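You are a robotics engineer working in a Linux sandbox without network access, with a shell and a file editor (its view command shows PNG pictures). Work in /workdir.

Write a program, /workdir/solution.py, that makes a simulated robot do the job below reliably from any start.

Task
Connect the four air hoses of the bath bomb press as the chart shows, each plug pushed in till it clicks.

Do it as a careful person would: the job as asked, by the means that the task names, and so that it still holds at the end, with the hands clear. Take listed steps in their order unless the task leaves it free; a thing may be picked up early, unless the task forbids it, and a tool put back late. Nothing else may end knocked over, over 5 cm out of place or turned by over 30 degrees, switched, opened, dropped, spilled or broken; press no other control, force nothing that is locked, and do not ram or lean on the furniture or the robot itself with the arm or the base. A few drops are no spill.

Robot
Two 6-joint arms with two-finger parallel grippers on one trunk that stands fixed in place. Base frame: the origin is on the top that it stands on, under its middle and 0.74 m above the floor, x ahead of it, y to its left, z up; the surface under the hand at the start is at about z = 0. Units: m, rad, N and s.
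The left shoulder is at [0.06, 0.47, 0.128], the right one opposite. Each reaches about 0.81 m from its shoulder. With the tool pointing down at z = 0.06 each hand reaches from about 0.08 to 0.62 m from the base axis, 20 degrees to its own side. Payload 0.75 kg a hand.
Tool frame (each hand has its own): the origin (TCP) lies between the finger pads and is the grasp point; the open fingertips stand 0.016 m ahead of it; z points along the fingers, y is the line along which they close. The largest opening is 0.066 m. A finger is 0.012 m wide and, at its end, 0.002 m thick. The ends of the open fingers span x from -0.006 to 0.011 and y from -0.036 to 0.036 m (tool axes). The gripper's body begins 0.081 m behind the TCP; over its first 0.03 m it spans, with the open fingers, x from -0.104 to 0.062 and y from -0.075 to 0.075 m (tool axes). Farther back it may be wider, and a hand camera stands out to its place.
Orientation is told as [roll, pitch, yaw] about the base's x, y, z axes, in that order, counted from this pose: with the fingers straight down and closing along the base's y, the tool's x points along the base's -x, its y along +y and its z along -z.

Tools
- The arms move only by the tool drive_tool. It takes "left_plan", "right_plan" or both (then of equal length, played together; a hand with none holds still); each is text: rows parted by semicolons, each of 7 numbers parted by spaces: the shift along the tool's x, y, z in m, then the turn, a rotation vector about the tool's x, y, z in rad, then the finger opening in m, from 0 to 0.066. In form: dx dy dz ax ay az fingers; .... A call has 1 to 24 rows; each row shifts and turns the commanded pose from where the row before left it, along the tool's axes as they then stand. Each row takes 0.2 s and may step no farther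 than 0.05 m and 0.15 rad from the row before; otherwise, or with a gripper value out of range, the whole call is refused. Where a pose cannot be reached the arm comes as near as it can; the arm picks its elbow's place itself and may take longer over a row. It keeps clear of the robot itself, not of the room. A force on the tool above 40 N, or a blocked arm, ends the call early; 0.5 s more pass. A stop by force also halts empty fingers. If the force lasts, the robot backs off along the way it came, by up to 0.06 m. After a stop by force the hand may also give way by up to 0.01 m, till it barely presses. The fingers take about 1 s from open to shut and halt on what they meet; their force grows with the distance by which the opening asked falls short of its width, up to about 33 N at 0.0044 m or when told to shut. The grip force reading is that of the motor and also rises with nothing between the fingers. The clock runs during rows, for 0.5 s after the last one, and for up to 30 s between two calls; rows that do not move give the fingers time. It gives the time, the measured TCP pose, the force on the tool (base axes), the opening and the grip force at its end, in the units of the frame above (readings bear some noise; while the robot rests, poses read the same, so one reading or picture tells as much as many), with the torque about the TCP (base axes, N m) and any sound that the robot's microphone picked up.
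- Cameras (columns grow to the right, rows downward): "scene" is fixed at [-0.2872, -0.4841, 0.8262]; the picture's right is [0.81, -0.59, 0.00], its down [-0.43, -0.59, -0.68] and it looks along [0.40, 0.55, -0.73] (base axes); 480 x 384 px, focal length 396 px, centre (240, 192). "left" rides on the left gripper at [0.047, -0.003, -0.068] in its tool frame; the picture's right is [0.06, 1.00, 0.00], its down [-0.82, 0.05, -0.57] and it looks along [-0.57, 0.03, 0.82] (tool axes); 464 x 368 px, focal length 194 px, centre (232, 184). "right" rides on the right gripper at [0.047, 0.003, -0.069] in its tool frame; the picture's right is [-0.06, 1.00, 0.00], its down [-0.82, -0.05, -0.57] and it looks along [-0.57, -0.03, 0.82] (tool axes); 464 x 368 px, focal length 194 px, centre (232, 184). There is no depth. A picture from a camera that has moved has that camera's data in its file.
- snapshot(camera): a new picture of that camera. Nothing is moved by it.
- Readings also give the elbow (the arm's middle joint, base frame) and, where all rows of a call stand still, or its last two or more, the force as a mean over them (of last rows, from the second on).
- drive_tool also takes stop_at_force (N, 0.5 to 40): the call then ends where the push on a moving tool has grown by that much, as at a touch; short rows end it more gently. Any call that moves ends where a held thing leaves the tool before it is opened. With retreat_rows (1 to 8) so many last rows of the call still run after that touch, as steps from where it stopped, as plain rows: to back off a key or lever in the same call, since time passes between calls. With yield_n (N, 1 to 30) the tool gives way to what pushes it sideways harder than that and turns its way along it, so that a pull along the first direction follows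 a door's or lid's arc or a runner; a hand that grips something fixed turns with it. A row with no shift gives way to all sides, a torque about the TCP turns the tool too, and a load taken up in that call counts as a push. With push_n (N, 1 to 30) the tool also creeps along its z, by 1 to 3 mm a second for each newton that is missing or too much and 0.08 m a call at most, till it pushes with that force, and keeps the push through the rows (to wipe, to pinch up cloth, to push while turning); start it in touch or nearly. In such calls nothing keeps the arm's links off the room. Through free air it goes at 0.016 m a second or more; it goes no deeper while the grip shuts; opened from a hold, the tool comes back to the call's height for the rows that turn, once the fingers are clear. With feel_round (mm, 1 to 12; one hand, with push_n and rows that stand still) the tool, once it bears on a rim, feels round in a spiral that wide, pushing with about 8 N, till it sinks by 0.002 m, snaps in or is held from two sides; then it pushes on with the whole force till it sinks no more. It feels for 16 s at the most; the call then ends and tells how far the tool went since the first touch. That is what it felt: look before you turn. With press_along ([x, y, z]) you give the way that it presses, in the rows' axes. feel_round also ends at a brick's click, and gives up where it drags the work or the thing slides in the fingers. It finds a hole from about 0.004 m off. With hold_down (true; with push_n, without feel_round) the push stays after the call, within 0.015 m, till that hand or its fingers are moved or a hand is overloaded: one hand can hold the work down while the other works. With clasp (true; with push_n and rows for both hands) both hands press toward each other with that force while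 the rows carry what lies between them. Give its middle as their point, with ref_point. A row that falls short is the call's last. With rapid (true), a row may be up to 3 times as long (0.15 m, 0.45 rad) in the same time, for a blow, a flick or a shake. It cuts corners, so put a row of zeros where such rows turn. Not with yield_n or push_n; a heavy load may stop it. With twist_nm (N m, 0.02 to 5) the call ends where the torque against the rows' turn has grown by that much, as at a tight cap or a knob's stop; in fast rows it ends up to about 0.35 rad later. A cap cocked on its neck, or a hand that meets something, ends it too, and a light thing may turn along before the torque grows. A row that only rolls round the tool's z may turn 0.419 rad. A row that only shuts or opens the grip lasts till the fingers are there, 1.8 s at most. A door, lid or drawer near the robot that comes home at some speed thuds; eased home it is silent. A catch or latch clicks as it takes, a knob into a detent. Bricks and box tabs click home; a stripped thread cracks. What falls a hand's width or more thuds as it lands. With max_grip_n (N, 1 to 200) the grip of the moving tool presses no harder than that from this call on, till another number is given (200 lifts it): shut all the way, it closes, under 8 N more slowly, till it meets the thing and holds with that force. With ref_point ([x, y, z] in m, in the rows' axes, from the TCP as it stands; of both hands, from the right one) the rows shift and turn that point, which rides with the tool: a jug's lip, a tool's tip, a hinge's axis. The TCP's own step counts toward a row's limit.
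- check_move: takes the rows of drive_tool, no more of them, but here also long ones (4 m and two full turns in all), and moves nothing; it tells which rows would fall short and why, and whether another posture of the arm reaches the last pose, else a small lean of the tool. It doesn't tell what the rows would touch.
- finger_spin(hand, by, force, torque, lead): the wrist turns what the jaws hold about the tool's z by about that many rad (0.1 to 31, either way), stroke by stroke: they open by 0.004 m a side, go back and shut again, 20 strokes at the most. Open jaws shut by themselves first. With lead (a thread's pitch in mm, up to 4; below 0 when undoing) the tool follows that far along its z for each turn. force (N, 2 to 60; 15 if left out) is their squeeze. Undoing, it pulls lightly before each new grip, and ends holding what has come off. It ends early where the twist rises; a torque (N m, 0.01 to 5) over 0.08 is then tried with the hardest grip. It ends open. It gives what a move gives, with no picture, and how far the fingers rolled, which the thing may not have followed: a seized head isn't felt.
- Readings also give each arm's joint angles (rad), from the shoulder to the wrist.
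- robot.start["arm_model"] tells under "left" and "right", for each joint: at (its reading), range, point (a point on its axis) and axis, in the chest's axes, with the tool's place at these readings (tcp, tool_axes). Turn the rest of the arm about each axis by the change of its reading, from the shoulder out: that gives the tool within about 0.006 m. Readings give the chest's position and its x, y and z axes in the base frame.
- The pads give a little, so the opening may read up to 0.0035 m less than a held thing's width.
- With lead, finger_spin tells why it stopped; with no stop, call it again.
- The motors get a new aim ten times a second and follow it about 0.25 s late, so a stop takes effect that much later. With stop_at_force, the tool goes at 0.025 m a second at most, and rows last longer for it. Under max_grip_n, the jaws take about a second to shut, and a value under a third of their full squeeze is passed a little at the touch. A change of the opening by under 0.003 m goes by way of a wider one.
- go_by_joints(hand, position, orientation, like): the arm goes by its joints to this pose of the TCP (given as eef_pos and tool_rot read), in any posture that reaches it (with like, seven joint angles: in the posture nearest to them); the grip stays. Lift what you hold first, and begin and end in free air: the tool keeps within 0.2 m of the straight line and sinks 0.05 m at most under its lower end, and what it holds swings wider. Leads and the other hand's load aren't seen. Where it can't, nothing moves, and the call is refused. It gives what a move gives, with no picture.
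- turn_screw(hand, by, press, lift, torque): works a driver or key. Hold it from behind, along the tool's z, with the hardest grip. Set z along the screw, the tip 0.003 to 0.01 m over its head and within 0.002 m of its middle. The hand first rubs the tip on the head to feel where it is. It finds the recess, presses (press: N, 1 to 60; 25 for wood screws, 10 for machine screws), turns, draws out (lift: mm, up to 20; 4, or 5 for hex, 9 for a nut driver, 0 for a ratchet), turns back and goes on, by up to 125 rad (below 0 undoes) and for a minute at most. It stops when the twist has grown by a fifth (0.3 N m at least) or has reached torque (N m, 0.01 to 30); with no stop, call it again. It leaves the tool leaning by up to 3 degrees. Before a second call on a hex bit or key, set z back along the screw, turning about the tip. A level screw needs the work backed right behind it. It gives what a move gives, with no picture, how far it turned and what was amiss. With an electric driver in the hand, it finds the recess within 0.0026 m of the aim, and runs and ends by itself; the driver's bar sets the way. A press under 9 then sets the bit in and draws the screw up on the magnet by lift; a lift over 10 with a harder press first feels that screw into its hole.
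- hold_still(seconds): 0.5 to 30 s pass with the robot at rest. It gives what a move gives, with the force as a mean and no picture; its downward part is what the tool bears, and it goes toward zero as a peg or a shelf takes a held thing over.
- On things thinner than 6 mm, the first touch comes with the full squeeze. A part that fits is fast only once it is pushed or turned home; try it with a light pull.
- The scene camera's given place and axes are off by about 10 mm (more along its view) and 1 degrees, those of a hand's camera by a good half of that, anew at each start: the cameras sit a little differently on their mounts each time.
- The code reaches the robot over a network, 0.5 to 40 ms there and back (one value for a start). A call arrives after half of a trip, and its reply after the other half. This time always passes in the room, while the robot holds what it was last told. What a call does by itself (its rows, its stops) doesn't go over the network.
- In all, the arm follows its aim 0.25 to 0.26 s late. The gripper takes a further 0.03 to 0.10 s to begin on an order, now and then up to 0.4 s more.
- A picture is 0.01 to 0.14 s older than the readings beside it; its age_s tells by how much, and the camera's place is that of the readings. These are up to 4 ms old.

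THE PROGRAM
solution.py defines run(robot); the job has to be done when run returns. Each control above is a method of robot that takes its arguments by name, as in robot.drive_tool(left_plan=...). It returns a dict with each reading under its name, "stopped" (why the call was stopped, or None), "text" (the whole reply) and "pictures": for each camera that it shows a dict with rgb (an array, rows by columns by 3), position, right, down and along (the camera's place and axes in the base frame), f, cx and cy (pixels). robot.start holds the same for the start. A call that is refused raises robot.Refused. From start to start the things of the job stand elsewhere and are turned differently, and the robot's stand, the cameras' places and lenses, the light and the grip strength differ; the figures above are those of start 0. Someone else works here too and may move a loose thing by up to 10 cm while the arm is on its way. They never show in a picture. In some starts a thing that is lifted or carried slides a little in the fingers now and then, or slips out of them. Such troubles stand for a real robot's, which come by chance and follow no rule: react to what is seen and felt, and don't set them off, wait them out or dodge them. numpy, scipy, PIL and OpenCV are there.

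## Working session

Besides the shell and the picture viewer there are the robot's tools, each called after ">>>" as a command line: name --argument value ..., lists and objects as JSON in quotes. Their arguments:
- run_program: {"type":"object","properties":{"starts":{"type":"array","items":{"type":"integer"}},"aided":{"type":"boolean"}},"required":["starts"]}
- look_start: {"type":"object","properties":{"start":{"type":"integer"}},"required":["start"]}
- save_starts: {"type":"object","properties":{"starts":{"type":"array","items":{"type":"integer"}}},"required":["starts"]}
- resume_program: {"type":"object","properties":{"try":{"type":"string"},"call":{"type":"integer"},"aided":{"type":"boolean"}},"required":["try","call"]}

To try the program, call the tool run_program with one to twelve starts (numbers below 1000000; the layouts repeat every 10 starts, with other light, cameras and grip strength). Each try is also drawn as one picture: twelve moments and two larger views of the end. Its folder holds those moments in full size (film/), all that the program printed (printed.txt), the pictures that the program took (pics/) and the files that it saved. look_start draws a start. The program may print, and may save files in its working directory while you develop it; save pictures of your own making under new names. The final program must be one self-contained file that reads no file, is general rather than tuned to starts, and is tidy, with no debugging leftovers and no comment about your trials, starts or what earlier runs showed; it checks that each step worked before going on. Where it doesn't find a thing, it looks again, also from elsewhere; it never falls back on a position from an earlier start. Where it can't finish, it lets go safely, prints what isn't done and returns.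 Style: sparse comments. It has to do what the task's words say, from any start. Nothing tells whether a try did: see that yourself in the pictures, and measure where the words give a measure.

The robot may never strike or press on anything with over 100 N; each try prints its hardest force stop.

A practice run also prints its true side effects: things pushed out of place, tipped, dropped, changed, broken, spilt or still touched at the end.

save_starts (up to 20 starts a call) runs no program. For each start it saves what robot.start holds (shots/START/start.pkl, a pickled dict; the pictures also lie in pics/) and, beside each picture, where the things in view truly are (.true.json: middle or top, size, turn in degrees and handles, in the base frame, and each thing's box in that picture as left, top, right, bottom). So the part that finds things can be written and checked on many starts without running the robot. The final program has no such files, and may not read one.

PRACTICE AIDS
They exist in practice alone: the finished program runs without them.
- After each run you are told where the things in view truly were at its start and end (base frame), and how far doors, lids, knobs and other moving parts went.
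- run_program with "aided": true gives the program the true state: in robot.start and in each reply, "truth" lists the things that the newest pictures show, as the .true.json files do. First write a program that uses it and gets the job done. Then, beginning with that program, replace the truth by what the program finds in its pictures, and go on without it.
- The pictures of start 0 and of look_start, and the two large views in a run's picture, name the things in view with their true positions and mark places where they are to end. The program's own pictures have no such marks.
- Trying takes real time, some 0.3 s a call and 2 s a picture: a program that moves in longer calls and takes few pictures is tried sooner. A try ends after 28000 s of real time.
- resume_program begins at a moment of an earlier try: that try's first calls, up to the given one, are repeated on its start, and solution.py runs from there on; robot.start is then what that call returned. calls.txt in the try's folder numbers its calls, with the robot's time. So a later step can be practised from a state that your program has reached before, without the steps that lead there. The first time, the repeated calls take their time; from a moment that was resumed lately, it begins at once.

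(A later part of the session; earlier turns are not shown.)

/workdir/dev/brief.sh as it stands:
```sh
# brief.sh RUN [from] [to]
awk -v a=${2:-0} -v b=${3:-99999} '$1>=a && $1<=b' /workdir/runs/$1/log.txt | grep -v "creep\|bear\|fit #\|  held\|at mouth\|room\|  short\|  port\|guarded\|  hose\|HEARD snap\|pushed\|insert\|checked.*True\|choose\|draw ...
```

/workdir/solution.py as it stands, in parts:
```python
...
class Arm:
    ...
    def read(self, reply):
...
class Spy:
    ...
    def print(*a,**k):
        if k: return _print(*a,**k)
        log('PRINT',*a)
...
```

```bash
cd /workdir && cat src/a_base.py src/b_see.py
```

```text
"""Connects the four air hoses of the bath bomb press, guided by the hand cameras.

The arms are first calibrated on the press. Each plug is then found, freed if other hoses pin it,
picked up, lined up with its port, pushed till it clicks and tugged. Last, all ports are looked over.
"""
import itertools
from collections import namedtuple
from contextlib import suppress
from functools import cached_property

import cv2
import numpy as np
from scipy.ndimage import map_coordinates
from scipy.spatial.transform import Rotation

DEG = np.pi / 180
HANDS = ("left", "right")

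# Press frame: origin on the table under the port faces, x into the faces, y to the left.
PORT_NAMES = ("compressor OUT", "regulator IN", "regulator OUT", "valve P", "valve A", "valve B",
              "ram UP", "ram DOWN")
PORTS = np.array([[0, y, 0.0455] for y in (0.225, 0.135, 0.085, 0.005, -0.040, -0.085, -0.165, -0.220)])
BLOCKS = ((0.256, 0.194), (0.159, 0.061), (0.029, -0.109), (-0.141, -0.244))
BLOCK_FOOT, NUT_R = 0.0155, 0.008
CHART = {"black": (0, 1), "yellow": (2, 3), "red": (4, 7), "blue": (5, 6)}
HOSE_LENGTH = {"black": 0.36, "yellow": 0.36, "red": 0.5, "blue": 0.36}

# Plug frame: origin in the middle of the barrel, x toward the tip.
BARREL_R, BARREL_END = 0.0074, 0.014
NIPPLE_R, TIP = 0.0035, 0.026
CONE_R, TAIL_R, TAIL = 0.0049, 0.0028, -0.024
HOSE_R, HOME_DEPTH = 0.003, TIP - BARREL_END
PLUG_TOP = np.array([[x, y * (abs(x) < 0.012), 0.005 if abs(x) < 0.012 else 0.001]
                     for x in np.arange(-0.03, 0.024, 0.0025) for y in (-0.0035, 0, 0.0035)])
HOSE_TOP = np.linspace([-0.005, 0, 0], [0.005, 0, 0], 6)
HOSE_AND_SIDES = np.vstack([HOSE_TOP + [0, y, 0] for y in (-0.007, 0, 0.007)])

# Outline of a shut finger as its hand's camera sees it, in the tool frame.
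FINGER = np.array([[0.0161, 0.0177, -0.020], [0.0092, 0.0002, 0.0165],
                   [-0.0008, -0.0001, 0.0158], [-0.0176, 0.0046, -0.030]])
OPEN, SHUT = 0.066, 0

Sighting = namedtuple("Sighting", "score pose shot")
SURE = 0.82


def unit(v):
    v = np.asarray(v, float)
    return v / np.maximum(np.linalg.norm(v, axis=-1, keepdims=True), 1e-12)


def turn(vector):
    return cv2.Rodrigues(np.asarray(vector, float))[0]


def turn_vector(rot):
    return Rotation.from_matrix(rot).as_rotvec()


def frame(rot=None, at=(0, 0, 0)):
    m = np.eye(4)
    if rot is not None:
        m[:3, :3] = rot
    m[:3, 3] = at
    return m


def nudge(six):
    return frame(turn(six[3:]), six[:3])


def inverse(m):
    return frame(m[:3, :3].T, -m[:3, :3].T @ m[:3, 3])


def place(m, points):
    return np.asarray(points, float) @ m[:3, :3].T + m[:3, 3]


def shifted(m, by):
    return frame(m[:3, :3], m[:3, 3] + by)


def swung(m, degrees):
    return m @ frame(turn([0, 0, degrees * DEG]))


def distance(a, b):
    return np.linalg.norm(a[:3, 3] - b[:3, 3])


def difference(a, b):
    return np.r_[a[:3, 3] - b[:3, 3], turn_vector(a[:3, :3] @ b[:3, :3].T)]


def squared_up(rot):
    u, _, v = np.linalg.svd(rot)
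    return u @ v


def tool_rot(roll, pitch, yaw):
    return Rotation.from_euler("xyz", [roll, pitch, yaw]).as_matrix() * [-1, 1, -1]


def tool_pose(at, yaw, tilt):
    """Fingers down, then raised by tilt toward the heading yaw (degrees)."""
    return frame(tool_rot(0, -tilt * DEG, yaw * DEG), at)


def heading(pose):
    return np.arctan2(-pose[0, 1], pose[1, 1])


def wrapped(angle):
    return (angle + np.pi) % (2 * np.pi) - np.pi


def axis_frame(at, axis):
    x = unit(axis)
    y = unit(np.cross([1e-6, 0, 1], x))
    return frame(np.c_[x, y, np.cross(x, y)], at)


def robust_fit(residuals, x, spread, mean=0.0, steps=4, scale=1.0):
    """Gauss-Newton with Cauchy weights and a Gaussian prior on x."""
    x, spread = np.array(x, float), np.asarray(spread, float)
    for _ in range(steps):
        r = residuals(x)
        jac = np.array([residuals(x + d) - r for d in np.eye(len(x)) * 1e-6]).T / 1e-6
        w = 1 / (1 + (r / scale) ** 2)
        x -= np.linalg.solve(jac.T @ (jac * w[:, None]) + np.diag(spread ** -2),
                             jac.T @ (w * r) + (x - mean) / spread ** 2)
    return x


class Chain:
    """Kinematics of one arm."""
    JOINTS = [0, 1, 3, 4, 5, 6]

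    def __init__(self, start, hand):
        model, chest = start["arm_model"][hand], np.array(start["chest position"])
        self.at = np.array(model["at"])[self.JOINTS]
        self.points = np.array(model["point"])[self.JOINTS] + chest
        self.axes = unit(np.array(model["axis"])[self.JOINTS])
        self.limits = np.array(model["range"])[self.JOINTS]
        self.tool = frame(squared_up(np.array(model["tool_axes"]).T), model["tcp"] + chest)

    def links(self, q):
        rot, at, axes, points = np.eye(3), np.zeros(3), [], []
        for axis, point, angle in zip(self.axes, self.points, q - self.at):
            axes.append(rot @ axis)
            points.append(rot @ point + at)
            rot = rot @ turn(axis * angle)
            at = points[-1] - rot @ point
        return frame(rot, at) @ self.tool, np.array(axes), np.array(points)

    def pose(self, q):
        return self.links(q)[0]

    def jacobian(self, q):
        pose, axes, points = self.links(q)
        return pose, np.vstack([np.cross(axes, pose[:3, 3] - points).T, axes.T])

    def solve(self, goal, q):
        """Joint angles near q that reach the goal, or None."""
        q = np.array(q, float)
        for _ in range(40):
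            pose, jac = self.jacobian(q)
            miss = difference(goal, pose)
            if np.abs(miss).max() < 1e-5:
                return q
            step = np.linalg.solve(jac.T @ jac + 1e-5 * np.eye(6), jac.T @ miss)
            q += step * min(1, 0.4 / np.abs(step).max())
        return None


def sample(image, pixels):
    return map_coordinates(image, [pixels[..., 1], pixels[..., 0]], order=1, mode="nearest")


class Shot:
    """A hand camera's picture, white-balanced, with the arm's state."""

    def __init__(self, arm, picture, q, gap):
        self.arm, self.q, self.gap = arm, q, gap
        self.focal = picture["f"]
        self.centre = np.array([picture["cx"], picture["cy"]]) - 0.5
        rgb = picture["rgb"].astype(np.float32)
        flat = cv2.GaussianBlur(rgb, (0, 0), 2)[::4, ::4].reshape(-1, 3)
        bright = flat[flat.sum(1) > 0.6 * np.percentile(flat.sum(1), 95)]
        self.rgb = cv2.GaussianBlur(rgb / np.median(bright, axis=0), (0, 0), 0.7)
        self.grey = self.rgb.mean(2)
        self.size = np.array(self.grey.shape[::-1])
        self.clutter = clutter(self)
        self.hide_fingers()

    @cached_property
    def hoses(self):
        return {colour: hose_mask(self, colour) for colour in CHART}

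    def tool(self):
        return self.arm.true_pose(self.q)

    def camera(self):
        return self.tool() @ self.arm.mount

    def project(self, camera, points):
        p = (points - camera[:3, 3]) @ camera[:3, :3]
        return np.where(p[..., 2:] > 0.005, p[..., :2] / np.maximum(p[..., 2:], 0.005), 50) * self.focal + self.centre

    def rays(self, camera, pixels):
        flat = (np.asarray(pixels, float) - self.centre) / self.focal
        return unit(np.concatenate([flat, np.ones_like(flat[..., :1])], -1) @ camera[:3, :3].T)

    def hide_fingers(self):
        self.hidden = np.zeros(self.grey.shape, np.uint8)
        bulge = [[0.032, 0.060, -0.035], [0.020, 0.028, -0.022]]
        for side in (1, -1):
            outline = (np.vstack([bulge, FINGER]) + [0, self.gap / 2, 0]) * [1, side, 1]
            px = self.project(self.arm.mount, outline)
            top = px[-1] + 9 * (px[-1] - px[-2])
            edge = self.centre[0] + side * 2000
            polygon = np.vstack([[edge, px[0, 1]], px, top, [edge, top[1]]])
            cv2.fillPoly(self.hidden, [polygon.round().astype(np.int32)], 1)
        self.hidden = cv2.dilate(self.hidden, np.ones((3, 3), np.uint8))

    def shows(self, pixels, despite_fingers=False):
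        inside = ((pixels > 1) & (pixels < self.size - 2)).all(-1)
        at = np.clip(pixels.round().astype(int), 0, self.size - 1)
        return inside & (despite_fingers | (self.hidden[at[..., 1], at[..., 0]] == 0))

    def values(self, image, points, unseen):
        px = self.project(self.camera(), points)
        return np.where(self.shows(px), sample(image, px), unseen)

    def normals(self, camera, points, along, outward):
        px = self.project(camera, points)
        tangent = unit(self.project(camera, points + 1e-4 * along) - px)
        normal = tangent[:, ::-1] * [1, -1]
        side = ((self.project(camera, points + 1e-4 * outward) - px) * normal).sum(1)
        return px, normal * np.where(side < 0, -1, 1)[:, None]

    def find_edges(self, image, pixels, normals, reach, least, despite_fingers=False):
        """Steepest rise of the image along each normal: whether there is one, and where."""
        steps = np.arange(-reach - 1, reach + 1.01, 0.25)
        line = pixels[:, None] + normals[:, None] * steps[:, None]
        profile = sample(image, line)
        rise = profile[:, 8:] - profile[:, :-8]
        shown = self.shows(line, despite_fingers)
        rise = np.where(shown[:, 8:] & shown[:, :-8], rise, -9)
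        best = (rise * (1 - 0.3 * (steps[4:-4] / reach) ** 2)).argmax(1)
        rows, near = np.arange(len(pixels)), np.clip(best[:, None] + np.arange(-3, 4), 0, rise.shape[1] - 1)
        peak, around = rise[rows, best], rise[rows[:, None], near]
        weight = np.maximum(around - 0.8 * peak[:, None], 0) + 1e-9
        offset = (weight * steps[near + 4]).sum(1) / weight.sum(1)
        found = (peak > least) & (around.min(1) > -9) & (np.abs(offset) < reach - 0.3)
        return found, pixels + normals * offset[:, None]


def finger_samples(gap):
    points, along, outward = [], [], []
    for side, (k, count) in itertools.product((1, -1), enumerate((14, 5, 14))):
        a, b = (FINGER[k:k + 2] + [0, gap / 2, 0]) * [1, side, 1]
        for t in np.linspace(0.12, 0.88, count):
            points.append(a + t * (b - a))
            along.append(b - a)
            outward.append([1, 0, 0] if k == 0 else [0, -side, 0])
    return np.array(points), np.array(along), np.array(outward, float)


def fit_mount(shots, told):
    """The camera's true place on its hand, from the outline of the fingers; None if not seen."""
    shot = shots[0]
    grey = np.mean([np.minimum(s.grey, 0.8) for s in shots], axis=0)
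    points, along, outward = finger_samples(shot.gap)
    normals = shot.normals(told, points, along, outward)[1]
    x = np.zeros(6)
    for step, count, blur in ((0.002, 12, 3), (0.0007, 5, 1.5)):
        soft, side = cv2.GaussianBlur(grey, (0, 0), blur), step * np.arange(-count, count + 1)
        grid = x[:3] + np.array(list(itertools.product(side, side, 2 * side)))
        px = shot.project(np.eye(4), place(inverse(told), points)[None] - grid[:, None])
        rise = sample(soft, px + 2 * blur * normals) - sample(soft, px - 2 * blur * normals)
        x[:3] = grid[rise.mean(1).argmax()]
    for reach in (5, 3, 2):
        px, normals = shot.normals(told @ nudge(x), points, along, outward)
        found, seen = shot.find_edges(grey, px, normals, reach, 0.08, True)
        x = robust_fit(lambda v: ((shot.project(told @ nudge(v), points) - seen) * normals).sum(1)[found] / 0.4,
                       x, [0.01] * 3 + [0.007] * 3, scale=reach)
    return told @ nudge(x) if found.mean() > 0.85 else None


def press_samples():
    """Points on the press's edges, with the edge's way, its bright side and its port (or -1)."""
    rows = []
    for left, right in BLOCKS:
        for y in np.arange(right + 0.005, left - 0.004, 0.006):
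            rows.append([0, y, BLOCK_FOOT, 0, 1, 0, 0, 0, 1, -1])
        for (y, side), z in itertools.product(((left, -1), (right, 1)), np.arange(0.021, 0.063, 0.008)):
            if abs(y) < 0.24:
                rows.append([0, y, z, 0, 0, 1, 0, side, 0, -1])
    for k, port in enumerate(PORTS):
        for angle in np.arange(6) * 60 * DEG:
            out, along = np.array([[0, np.cos(angle), np.sin(angle)], [0, -np.sin(angle), np.cos(angle)]])
            for slide in (-0.002, 0.002):
                rows.append([*(port + NUT_R * out + slide * along), *along, *out, k])
    rows = np.array(rows)
    return rows[:, :3], rows[:, 3:6], rows[:, 6:9], rows[:, 9].astype(int)


EDGES, EDGE_WAY, EDGE_BRIGHT, EDGE_PORT = press_samples()


def press_edges(shot, camera, reach):
    """Finds the press's edges near where a camera at this place in the press frame expects them."""
    px, normals = shot.normals(camera, EDGES, EDGE_WAY, EDGE_BRIGHT)
    view = camera[:3, 3] - EDGES
    facing = (unit(view)[:, 0] < -0.4) & (np.linalg.norm(view, axis=1) < 0.36) & shot.shows(px)
    found, seen = shot.find_edges(shot.rgb[..., 2], px, normals, reach, 0.07)
    inner = shot.rgb[..., 0] - shot.rgb[..., 2]
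    found &= facing & ((EDGE_PORT < 0) | (sample(inner, seen - 1.2 * normals) > 0.07))
    return np.flatnonzero(found), seen[found], normals[found], facing


def edge_misses(shot, camera, edges):
    index, seen, normals, _ = edges
    return ((shot.project(camera, EDGES[index]) - seen) * normals).sum(1)


def find_nuts(shot):
    """Pixels of the ports' brass nuts: small brass blobs, darker in the middle, on a bright ground."""
    red, green, blue = shot.rgb.transpose(2, 0, 1)
    brass = ((red - blue) / (3 * shot.grey + 0.2) > 0.075) & (green > 0.55 * red) & (shot.hidden == 0)
    nuts = []
    for outline in cv2.findContours(brass.astype(np.uint8), cv2.RETR_EXTERNAL, cv2.CHAIN_APPROX_NONE)[0]:
        m = cv2.moments(outline)
        if m["m00"] < 20 or m["m00"] < 0.85 * cv2.contourArea(cv2.convexHull(outline)):
            continue
        middle = np.array([m["m10"], m["m01"]]) / m["m00"]
        spokes = outline[:, 0] - middle
        ring = sample(red, middle + 0.7 * spokes)
        if sample(red, middle[None])[0] < 0.8 * np.percentile(ring, 25) and \
                np.median(sample(blue, middle + 1.4 * spokes)) > 0.35:
            nuts.append(middle)
    return np.array(nuts).reshape(-1, 2)


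def press_frame(x, y, yaw):
    return frame(turn([0, 0, yaw]), [x, y, 0])


def match_nuts(shot):
    """Tells which port each nut is: (port numbers, pixels, press x, y and yaw), or None."""
    nuts, camera = find_nuts(shot), shot.camera()
    rays = shot.rays(camera, nuts)
    nuts, rays = nuts[rays[:, 2] < -0.1], rays[rays[:, 2] < -0.1]
    spots = (camera[:3, 3] + rays * (PORTS[0, 2] - camera[2, 3]) / rays[:, 2:])[:, :2]
    spread = np.r_[0.1, 0.2, 0.2, [0.006] * 3, [0.05] * 3]
    tried, results = set(), []
    for (a, b), (i, j) in itertools.product(itertools.permutations(range(len(nuts)), 2),
                                            itertools.combinations(range(len(PORTS)), 2)):
        way = (spots[a] - spots[b]) / (PORTS[i, 1] - PORTS[j, 1])
        if not 0.65 < np.linalg.norm(way) < 1.5 or unit(way)[1] < 0.6:
            continue
        gaps = np.linalg.norm(spots[a] + np.outer(PORTS[:, 1] - PORTS[i, 1], way) - spots[:, None], axis=2)
        pairs = tuple((n, gaps[n].argmin()) for n in range(len(nuts)) if gaps[n].min() < 0.016)
        if len({p for _, p in pairs}) < max(3, len(pairs)) or pairs in tried:
            continue
        tried.add(pairs)
        seen, ports = nuts[[n for n, _ in pairs]], [p for _, p in pairs]
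        guess = np.r_[spots[a] - PORTS[i, 1] * unit(way), np.arctan2(-way[0], way[1]), np.zeros(6)]

        def local(v):
            return inverse(press_frame(*v[:3])) @ camera @ nudge(v[3:])

        def misses(v):
            return (shot.project(local(v), PORTS[ports]) - seen).ravel() / 0.6

        x = robust_fit(misses, guess, spread, np.r_[guess[:2], np.zeros(7)], steps=6, scale=30)
        cost = (misses(x) ** 2).sum() + ((x / spread)[2:] ** 2).sum()
        edges = press_edges(shot, local(x), 5)
        support = (EDGE_PORT[edges[0]] < 0).sum() / max((edges[3] & (EDGE_PORT < 0)).sum(), 1)
        results.append((12 * len(ports) - cost + 20 * support, ports, seen, x[:3]))
    results.sort(key=lambda r: -r[0])
    rivals = [r for r in results[1:] if np.linalg.norm(r[3][:2] - results[0][3][:2]) > 0.03]
    if not results or results[0][0] < 30 or (rivals and rivals[0][0] > results[0][0] - 8):
        return None
    return results[0][1:]


def calibrate(arms, shots, matches, press):
    """Fits the joints' zero errors and the press's place to the pictures; gives the press's frame."""
    each = np.r_[np.array([1.2, 0.7, 0.7, 3, 2, 4]) * DEG, [0.0007] * 3, [0.005] * 3]
    spread = np.r_[np.tile(each, len(arms)), 0.1, 0.1, 0.2]
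    x = np.hstack([arm.offsets for arm in arms] + [press[:2, 3], np.arctan2(press[1, 0], press[0, 0])])
    mean = np.r_[np.zeros(len(x) - 3), x[-3:]]

    def cameras(v):
        for k, arm in enumerate(arms):
            arm.offsets = v[12 * k:12 * k + 12].copy()
        back = inverse(press_frame(*v[-3:]))
        return [back @ s.camera() for s in shots]

    def nut_misses(v):
        return np.concatenate([(s.project(c, PORTS[m[0]]) - m[1]).ravel()
                               for s, c, m in zip(shots, cameras(v), matches) if m]) / 0.7

    if any(matches):
        x = robust_fit(nut_misses, x, spread, mean, scale=50)
        x = robust_fit(nut_misses, x, spread, mean, scale=3)
    for reach in (5, 3, 2):
        edges = [press_edges(s, c, reach) for s, c in zip(shots, cameras(x))]
        x = robust_fit(lambda v: np.concatenate([edge_misses(*view) for view in zip(shots, cameras(v), edges)]),
                       x, spread, mean, steps=3, scale=reach / 3)
    cameras(x)
    return press_frame(*x[-3:])


def follow_press(shots, press):
    """The press's frame if it may have been shifted a little, from the edges of its blocks."""
    side = np.arange(-0.03, 0.031, 0.002)
    places = np.array([press @ press_frame(*v) for v in itertools.product(side, side, np.arange(-4, 5) * DEG)])
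    contrast = np.zeros(len(places))
    for shot in shots:
        camera, soft = inverse(press) @ shot.camera(), cv2.GaussianBlur(shot.rgb[..., 2], (0, 0), 1)
        use = press_edges(shot, camera, 2)[3] & (EDGE_PORT < 0)
        normals = shot.normals(camera, EDGES, EDGE_WAY, EDGE_BRIGHT)[1][use]
        px = shot.project(shot.camera(), EDGES[use] @ places[:, :3, :3].transpose(0, 2, 1) + places[:, None, :3, 3])
        rise = sample(soft, px + 2 * normals) - sample(soft, px - 2 * normals)
        contrast += (np.clip(rise, -0.1, 0.25) * shot.shows(px)).sum(1)
    guess = places[contrast.argmax()] if contrast[len(places) // 2] < 0.9 * contrast.max() else press
    fitted = calibrate([], shots, [], guess)
    return fitted if np.abs(place(fitted, PORTS) - place(press, PORTS)).max() > 0.0015 else press
```

```bash
cd /workdir && cat dev/ends.py; grep -n "STOPPED" -B14 -A10 runs/038_start2997/log.txt | cut -c1-160; sed -n 735,750p runs/038_start2885/log.txt | cut -c1-160
```

```text
# montage of the final check pictures: one row per run
exec(open('/workdir/dev/show.py').read().split("if __name__")[0])
import glob
ims=[]
for d in sorted(glob.glob(f'/workdir/runs/{sys.argv[1]}_*'),key=lambda d:int(d.split('start')[1])):
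    im=cv2.imread(sorted(glob.glob(d+'/film/*.png'))[-1])
    im=cv2.resize(im,(480,384)) if im.shape[1]!=480 else im
    cv2.putText(im,d.split('/')[-1],(4,16),0,.55,(0,255,255),2);ims.append(im)
n=4;ims+=[ims[0]*0]*(-len(ims)%n)
cv2.imwrite('/workdir/dev/a.png',np.vstack([np.hstack(ims[k:k+n]) for k in range(0,len(ims),n)]))
194-350   port [ 1.3  0.4 -0.1]
195-350   held (x2.4 y0.1 z13.3 tilt21.6 yaw-0.5) 
196-351     creep [-0.1 -0.8 -1.3  0.   0.1 -0.3] [ -5.2 -14.6  -0.7]
197-352     creep [-0.5  0.1 -0.6  0.   0.1 -0.2] [ -4.7 -13.3  -1. ]
198-352   at mouth [-3.4 -0.1 -0.6  0.   0.1 -0.2]
199-353     creep [-0.8  0.2  0.2  0.   0.2 -0.2] [ -6.1 -15.6  -1.6]
200-354     bear [ 2.4  0.6  0.1 -0.3  0.2  0.1] [ -7.1 -17.1  -1.1]
201-355     bear [ 6.3  1.  -0.2  0.1 -0.2  0.1] [-1.1  9.1  3. ]
202-356     bear [ 6.7  1.3 -0.2  0.  -0.2  0.4] [-11.6  -9.7  -0.4]
203-357     bear [ 7.6  1.4 -0.2  0.2 -0.   0.3] [-10.1   2.2  -0.2]
204-358     bear [ 7.8  1.7 -0.   0.4  0.1  0.2] [-15.3 -11.   -2.7]
205-359     bear [ 8.8  2.1 -0.3  0.5  0.1  0.1] [-13.8   3.7  -0.2]
206-360     bear [11.   2.5 -0.3  0.6  0.1  0.1] [-17.1  -5.   -5.2]
207-361 HEARD snap
208:361 STOPPED stopped in row 2 (right hand): the arm was blocked; the commanded pose is now the measured one
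209-363     bear [12.7  0.   0.1  0.1  0.1  0.3] [ 8.  -4.9 -0.9]
210-364   pushed True
211-364 insert True
212-364 PRINT red plug clicked into valve A
213-369 find #50 blue ['1.00(70.5 -273.0 7.4 y172 p0.0)', '1.00(79.5 -231.0 7.4 y172 p0.0)'] []
214-375   pinned None 17 (70.5 -273.0 7.4 y172 p0.0)
215-375   pinned None 17 (79.5 -231.0 7.4 y172 p0.0)
216-377 choose ('right', '(79.5 -231.0 7.4 y172 p0.0)', 0, 6)
217-377 take right (79.5 -231.0 7.4 y172 p0.0) 0 32 plug 5.1
218-380   fit #53 (76.8 -230.1 5.2 y170 p1.6) 0.87 []
```

```bash
cd /workdir && bash dev/brief.sh 038_start2885 | grep -v checked | sed -n '/blue/,$p' | cut -c1-150 | head -70; python3 dev/ends.py 038
```

```text
343 find #48 blue ['1.00(91.5 -253.5 y-105)', '1.00(126.0 -261.0 y-98)']
349   pinned 4 17 (91.5 -253.5 y-105)
349   pinned 9 17 (126.0 -261.0 y-98)
349 DRAW OUT
352 take left (128.2 -83.5 3.0 y-165) 0 0 hose 0.1
368 pick 0.0026 [-0.9 -0.2 12.9]
384 set down (156.6 33.8 16.6 y-165) 0.0024
444 find #56 blue ['1.00(103.5 -54.0 y-112)', '0.90(153.0 -79.5 y-98)']
451   pinned 0 9 (103.5 -54.0 y-112)
451   pinned 0 11 (153.0 -79.5 y-98)
451 DRAW OUT
453 take left (120.4 6.9 3.0 y-89) 0 0 hose 0.4
466 pick 0.0024 [-2.8 -7.1 14.2]
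481 set down (168.4 64.6 16.6 y-89) 0.0024
501 find #61 blue ['1.00(148.5 34.5 y-142)', '0.82(154.5 -81.0 y-98)']
510   pinned 0 3 (148.5 34.5 y-142)
510   pinned 0 13 (154.5 -81.0 y-98)
510 DRAW OUT
510 drawn False
510 DRAW OUT
512 take left (169.0 11.9 3.0 y-98) 0 0 hose 0.0
541 pick 0.0024 [-2.1  4.3 13.4]
555 set down (180.0 81.5 16.6 y-98) 0.0024
577 find #66 blue ['1.00(168.0 10.5 y-105)', '0.86(142.5 51.0 y-158)']
589   pinned None 9 (168.0 10.5 y-105)
589   pinned None 6 (142.5 51.0 y-158)
604 take right (142.5 51.0 y-158) -10 32 plug 4.7
615 pick 0.0139 [1.4 2.5 3.1]
662 PRINT blue plug clicked into ram UP
667 find #73 blue ['1.00(159.0 -10.5 y142)']
670   pinned 0 7 (159.0 -10.5 y142)
670 DRAW OUT
673 take left (209.9 -75.7 3.0 y103) 180 20 hose 3.7
687 pick None 0.0079 [-1.2 -6.2 13.6]
705 find #77 blue ['0.95(156.0 -9.0 y135)']
722   pinned 0 23 (156.0 -9.0 y135)
722 DRAW OUT
724 take right (245.7 -132.6 3.0 y127) 0 0 hose 0.0
735 pick 0.0012 [1.5 1.3 7.8]
746   HAUL 0.0012 1 1 1 -1 -1 -1 0 2 3 13
746 PRINT blue stuck: a hose came taut
788 PRESS AT (295.1 -35.5 0.0 y1)
829 find #97 blue ['0.75(246.0 -82.5 y23)']
832   pinned 0 7 (246.0 -82.5 y23)
832 DRAW OUT
834 take right (182.5 -133.7 3.0 y74) 0 0 hose 1.9
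847 pick 0.0026 [ 2.3 -2.2 18.4]
861 set down (180.7 -198.0 16.6 y74) 0.0026
879 find #101 blue ['0.98(241.5 -162.0 y15)']
885   pinned None 8 (241.5 -162.0 y15)
887 take right (241.5 -162.0 y15) 10 25 plug 2.1
901 pick 0.0139 [1.3 2.5 5.1]
924 PRINT blue plug clicked into valve B
940 PRESS AT (295.1 -35.5 0.0 y1)
967 PRINT All four hoses are connected.
```

View /workdir/dev/a.png

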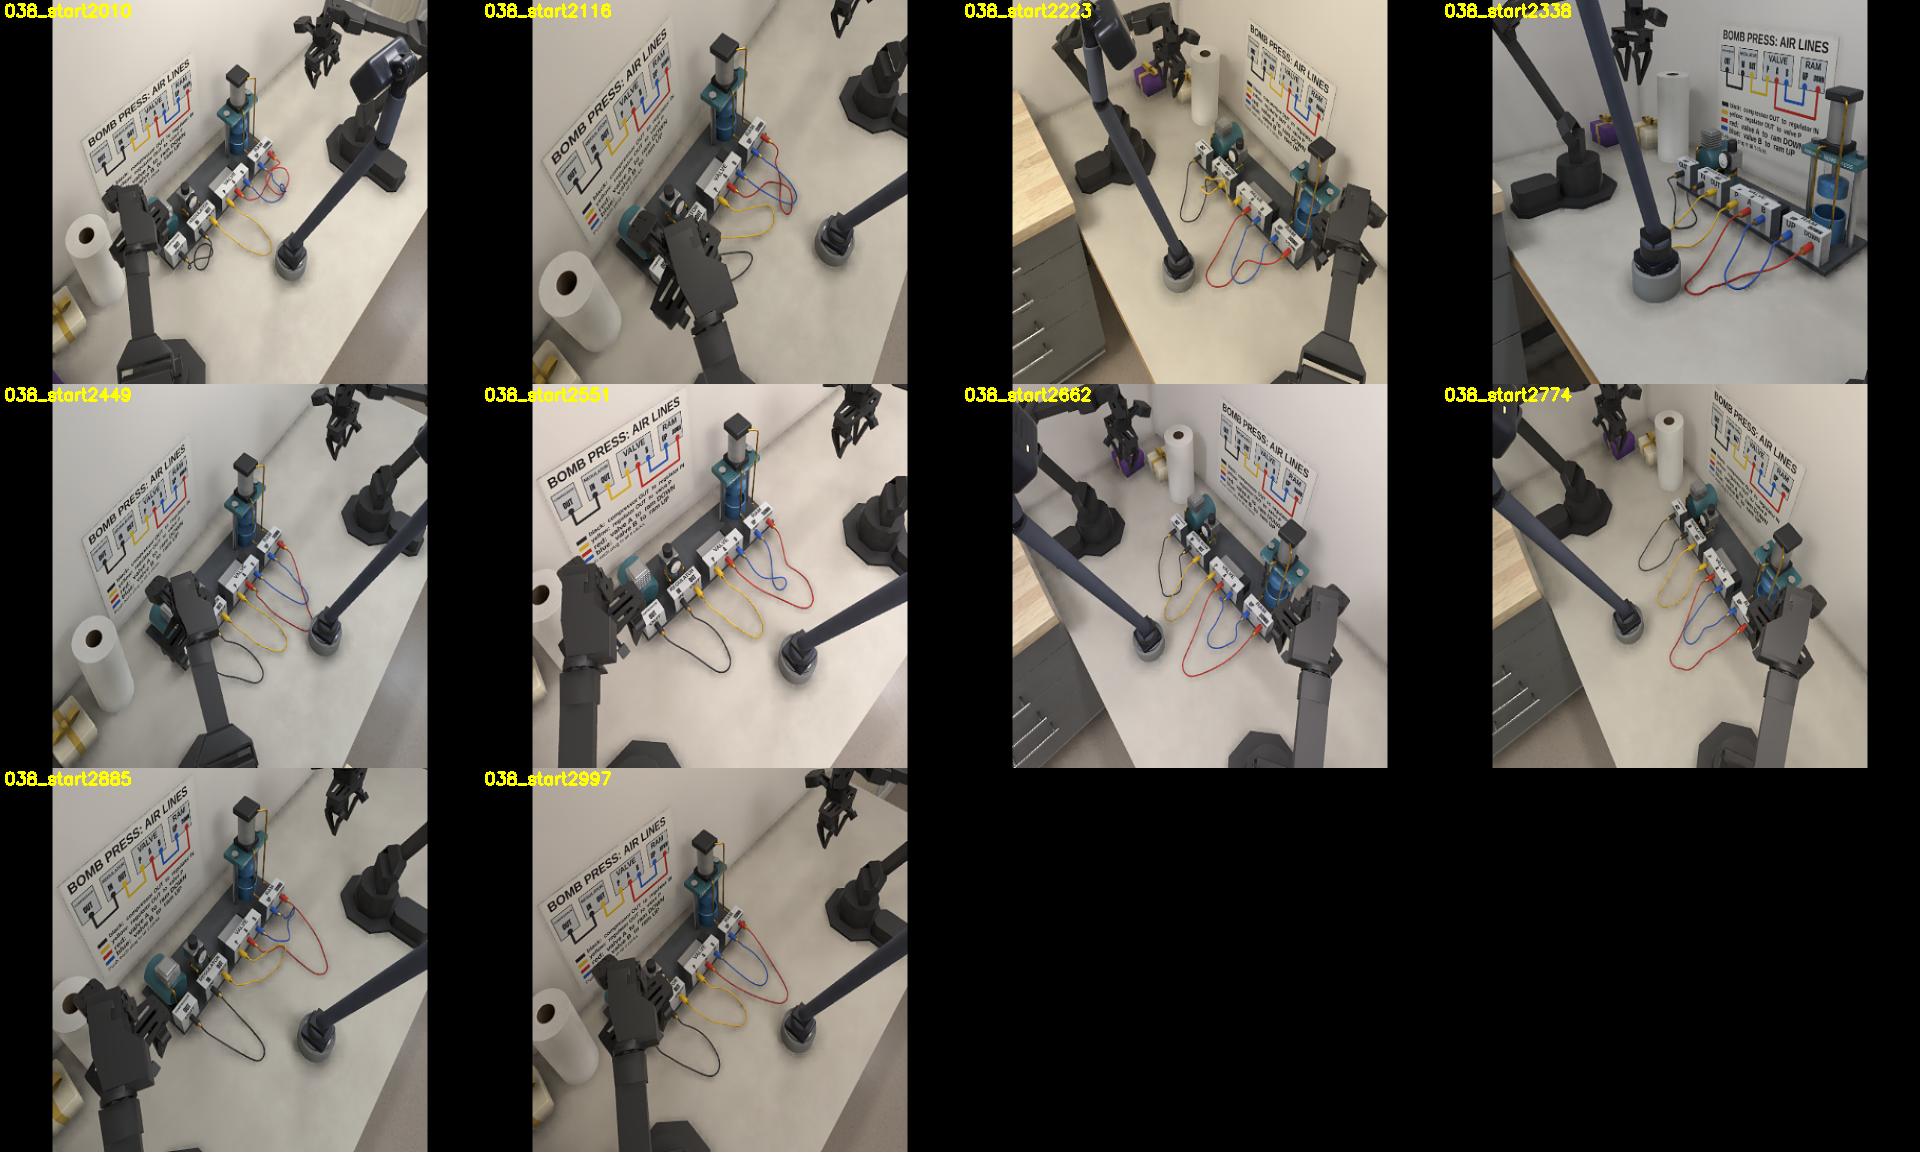

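```bash
cd /workdir && cat src/*.py > solution.py && wc -l solution.py && awk 'length>120{print FILENAME": "FNR}' solution.py; python3 -m pyflakes solution.py 2>&1 | head; python3 - <<'E'
import ast,re
src=open('/workdir/solution.py').read()
t=ast.parse(src)
names=[n.name for n in ast.walk(t) if isinstance(n,(ast.FunctionDef,ast.ClassDef))]
names+=[x.id for n in t.body if isinstance(n,ast.Assign) for tg in n.targets for x in ast.walk(tg) if isinstance(x,ast.Name)]
print('used once:',[n for n in set(names) if len(re.findall(r'\b'+n+r'\b',src))<2])
E
grep -n -i -E "open\(|pickle|truth|debug|start [0-9]|trial" solution.py
```

```text
1541 solution.py
python3.13: No module named pyflakes
used once: ['run']
```

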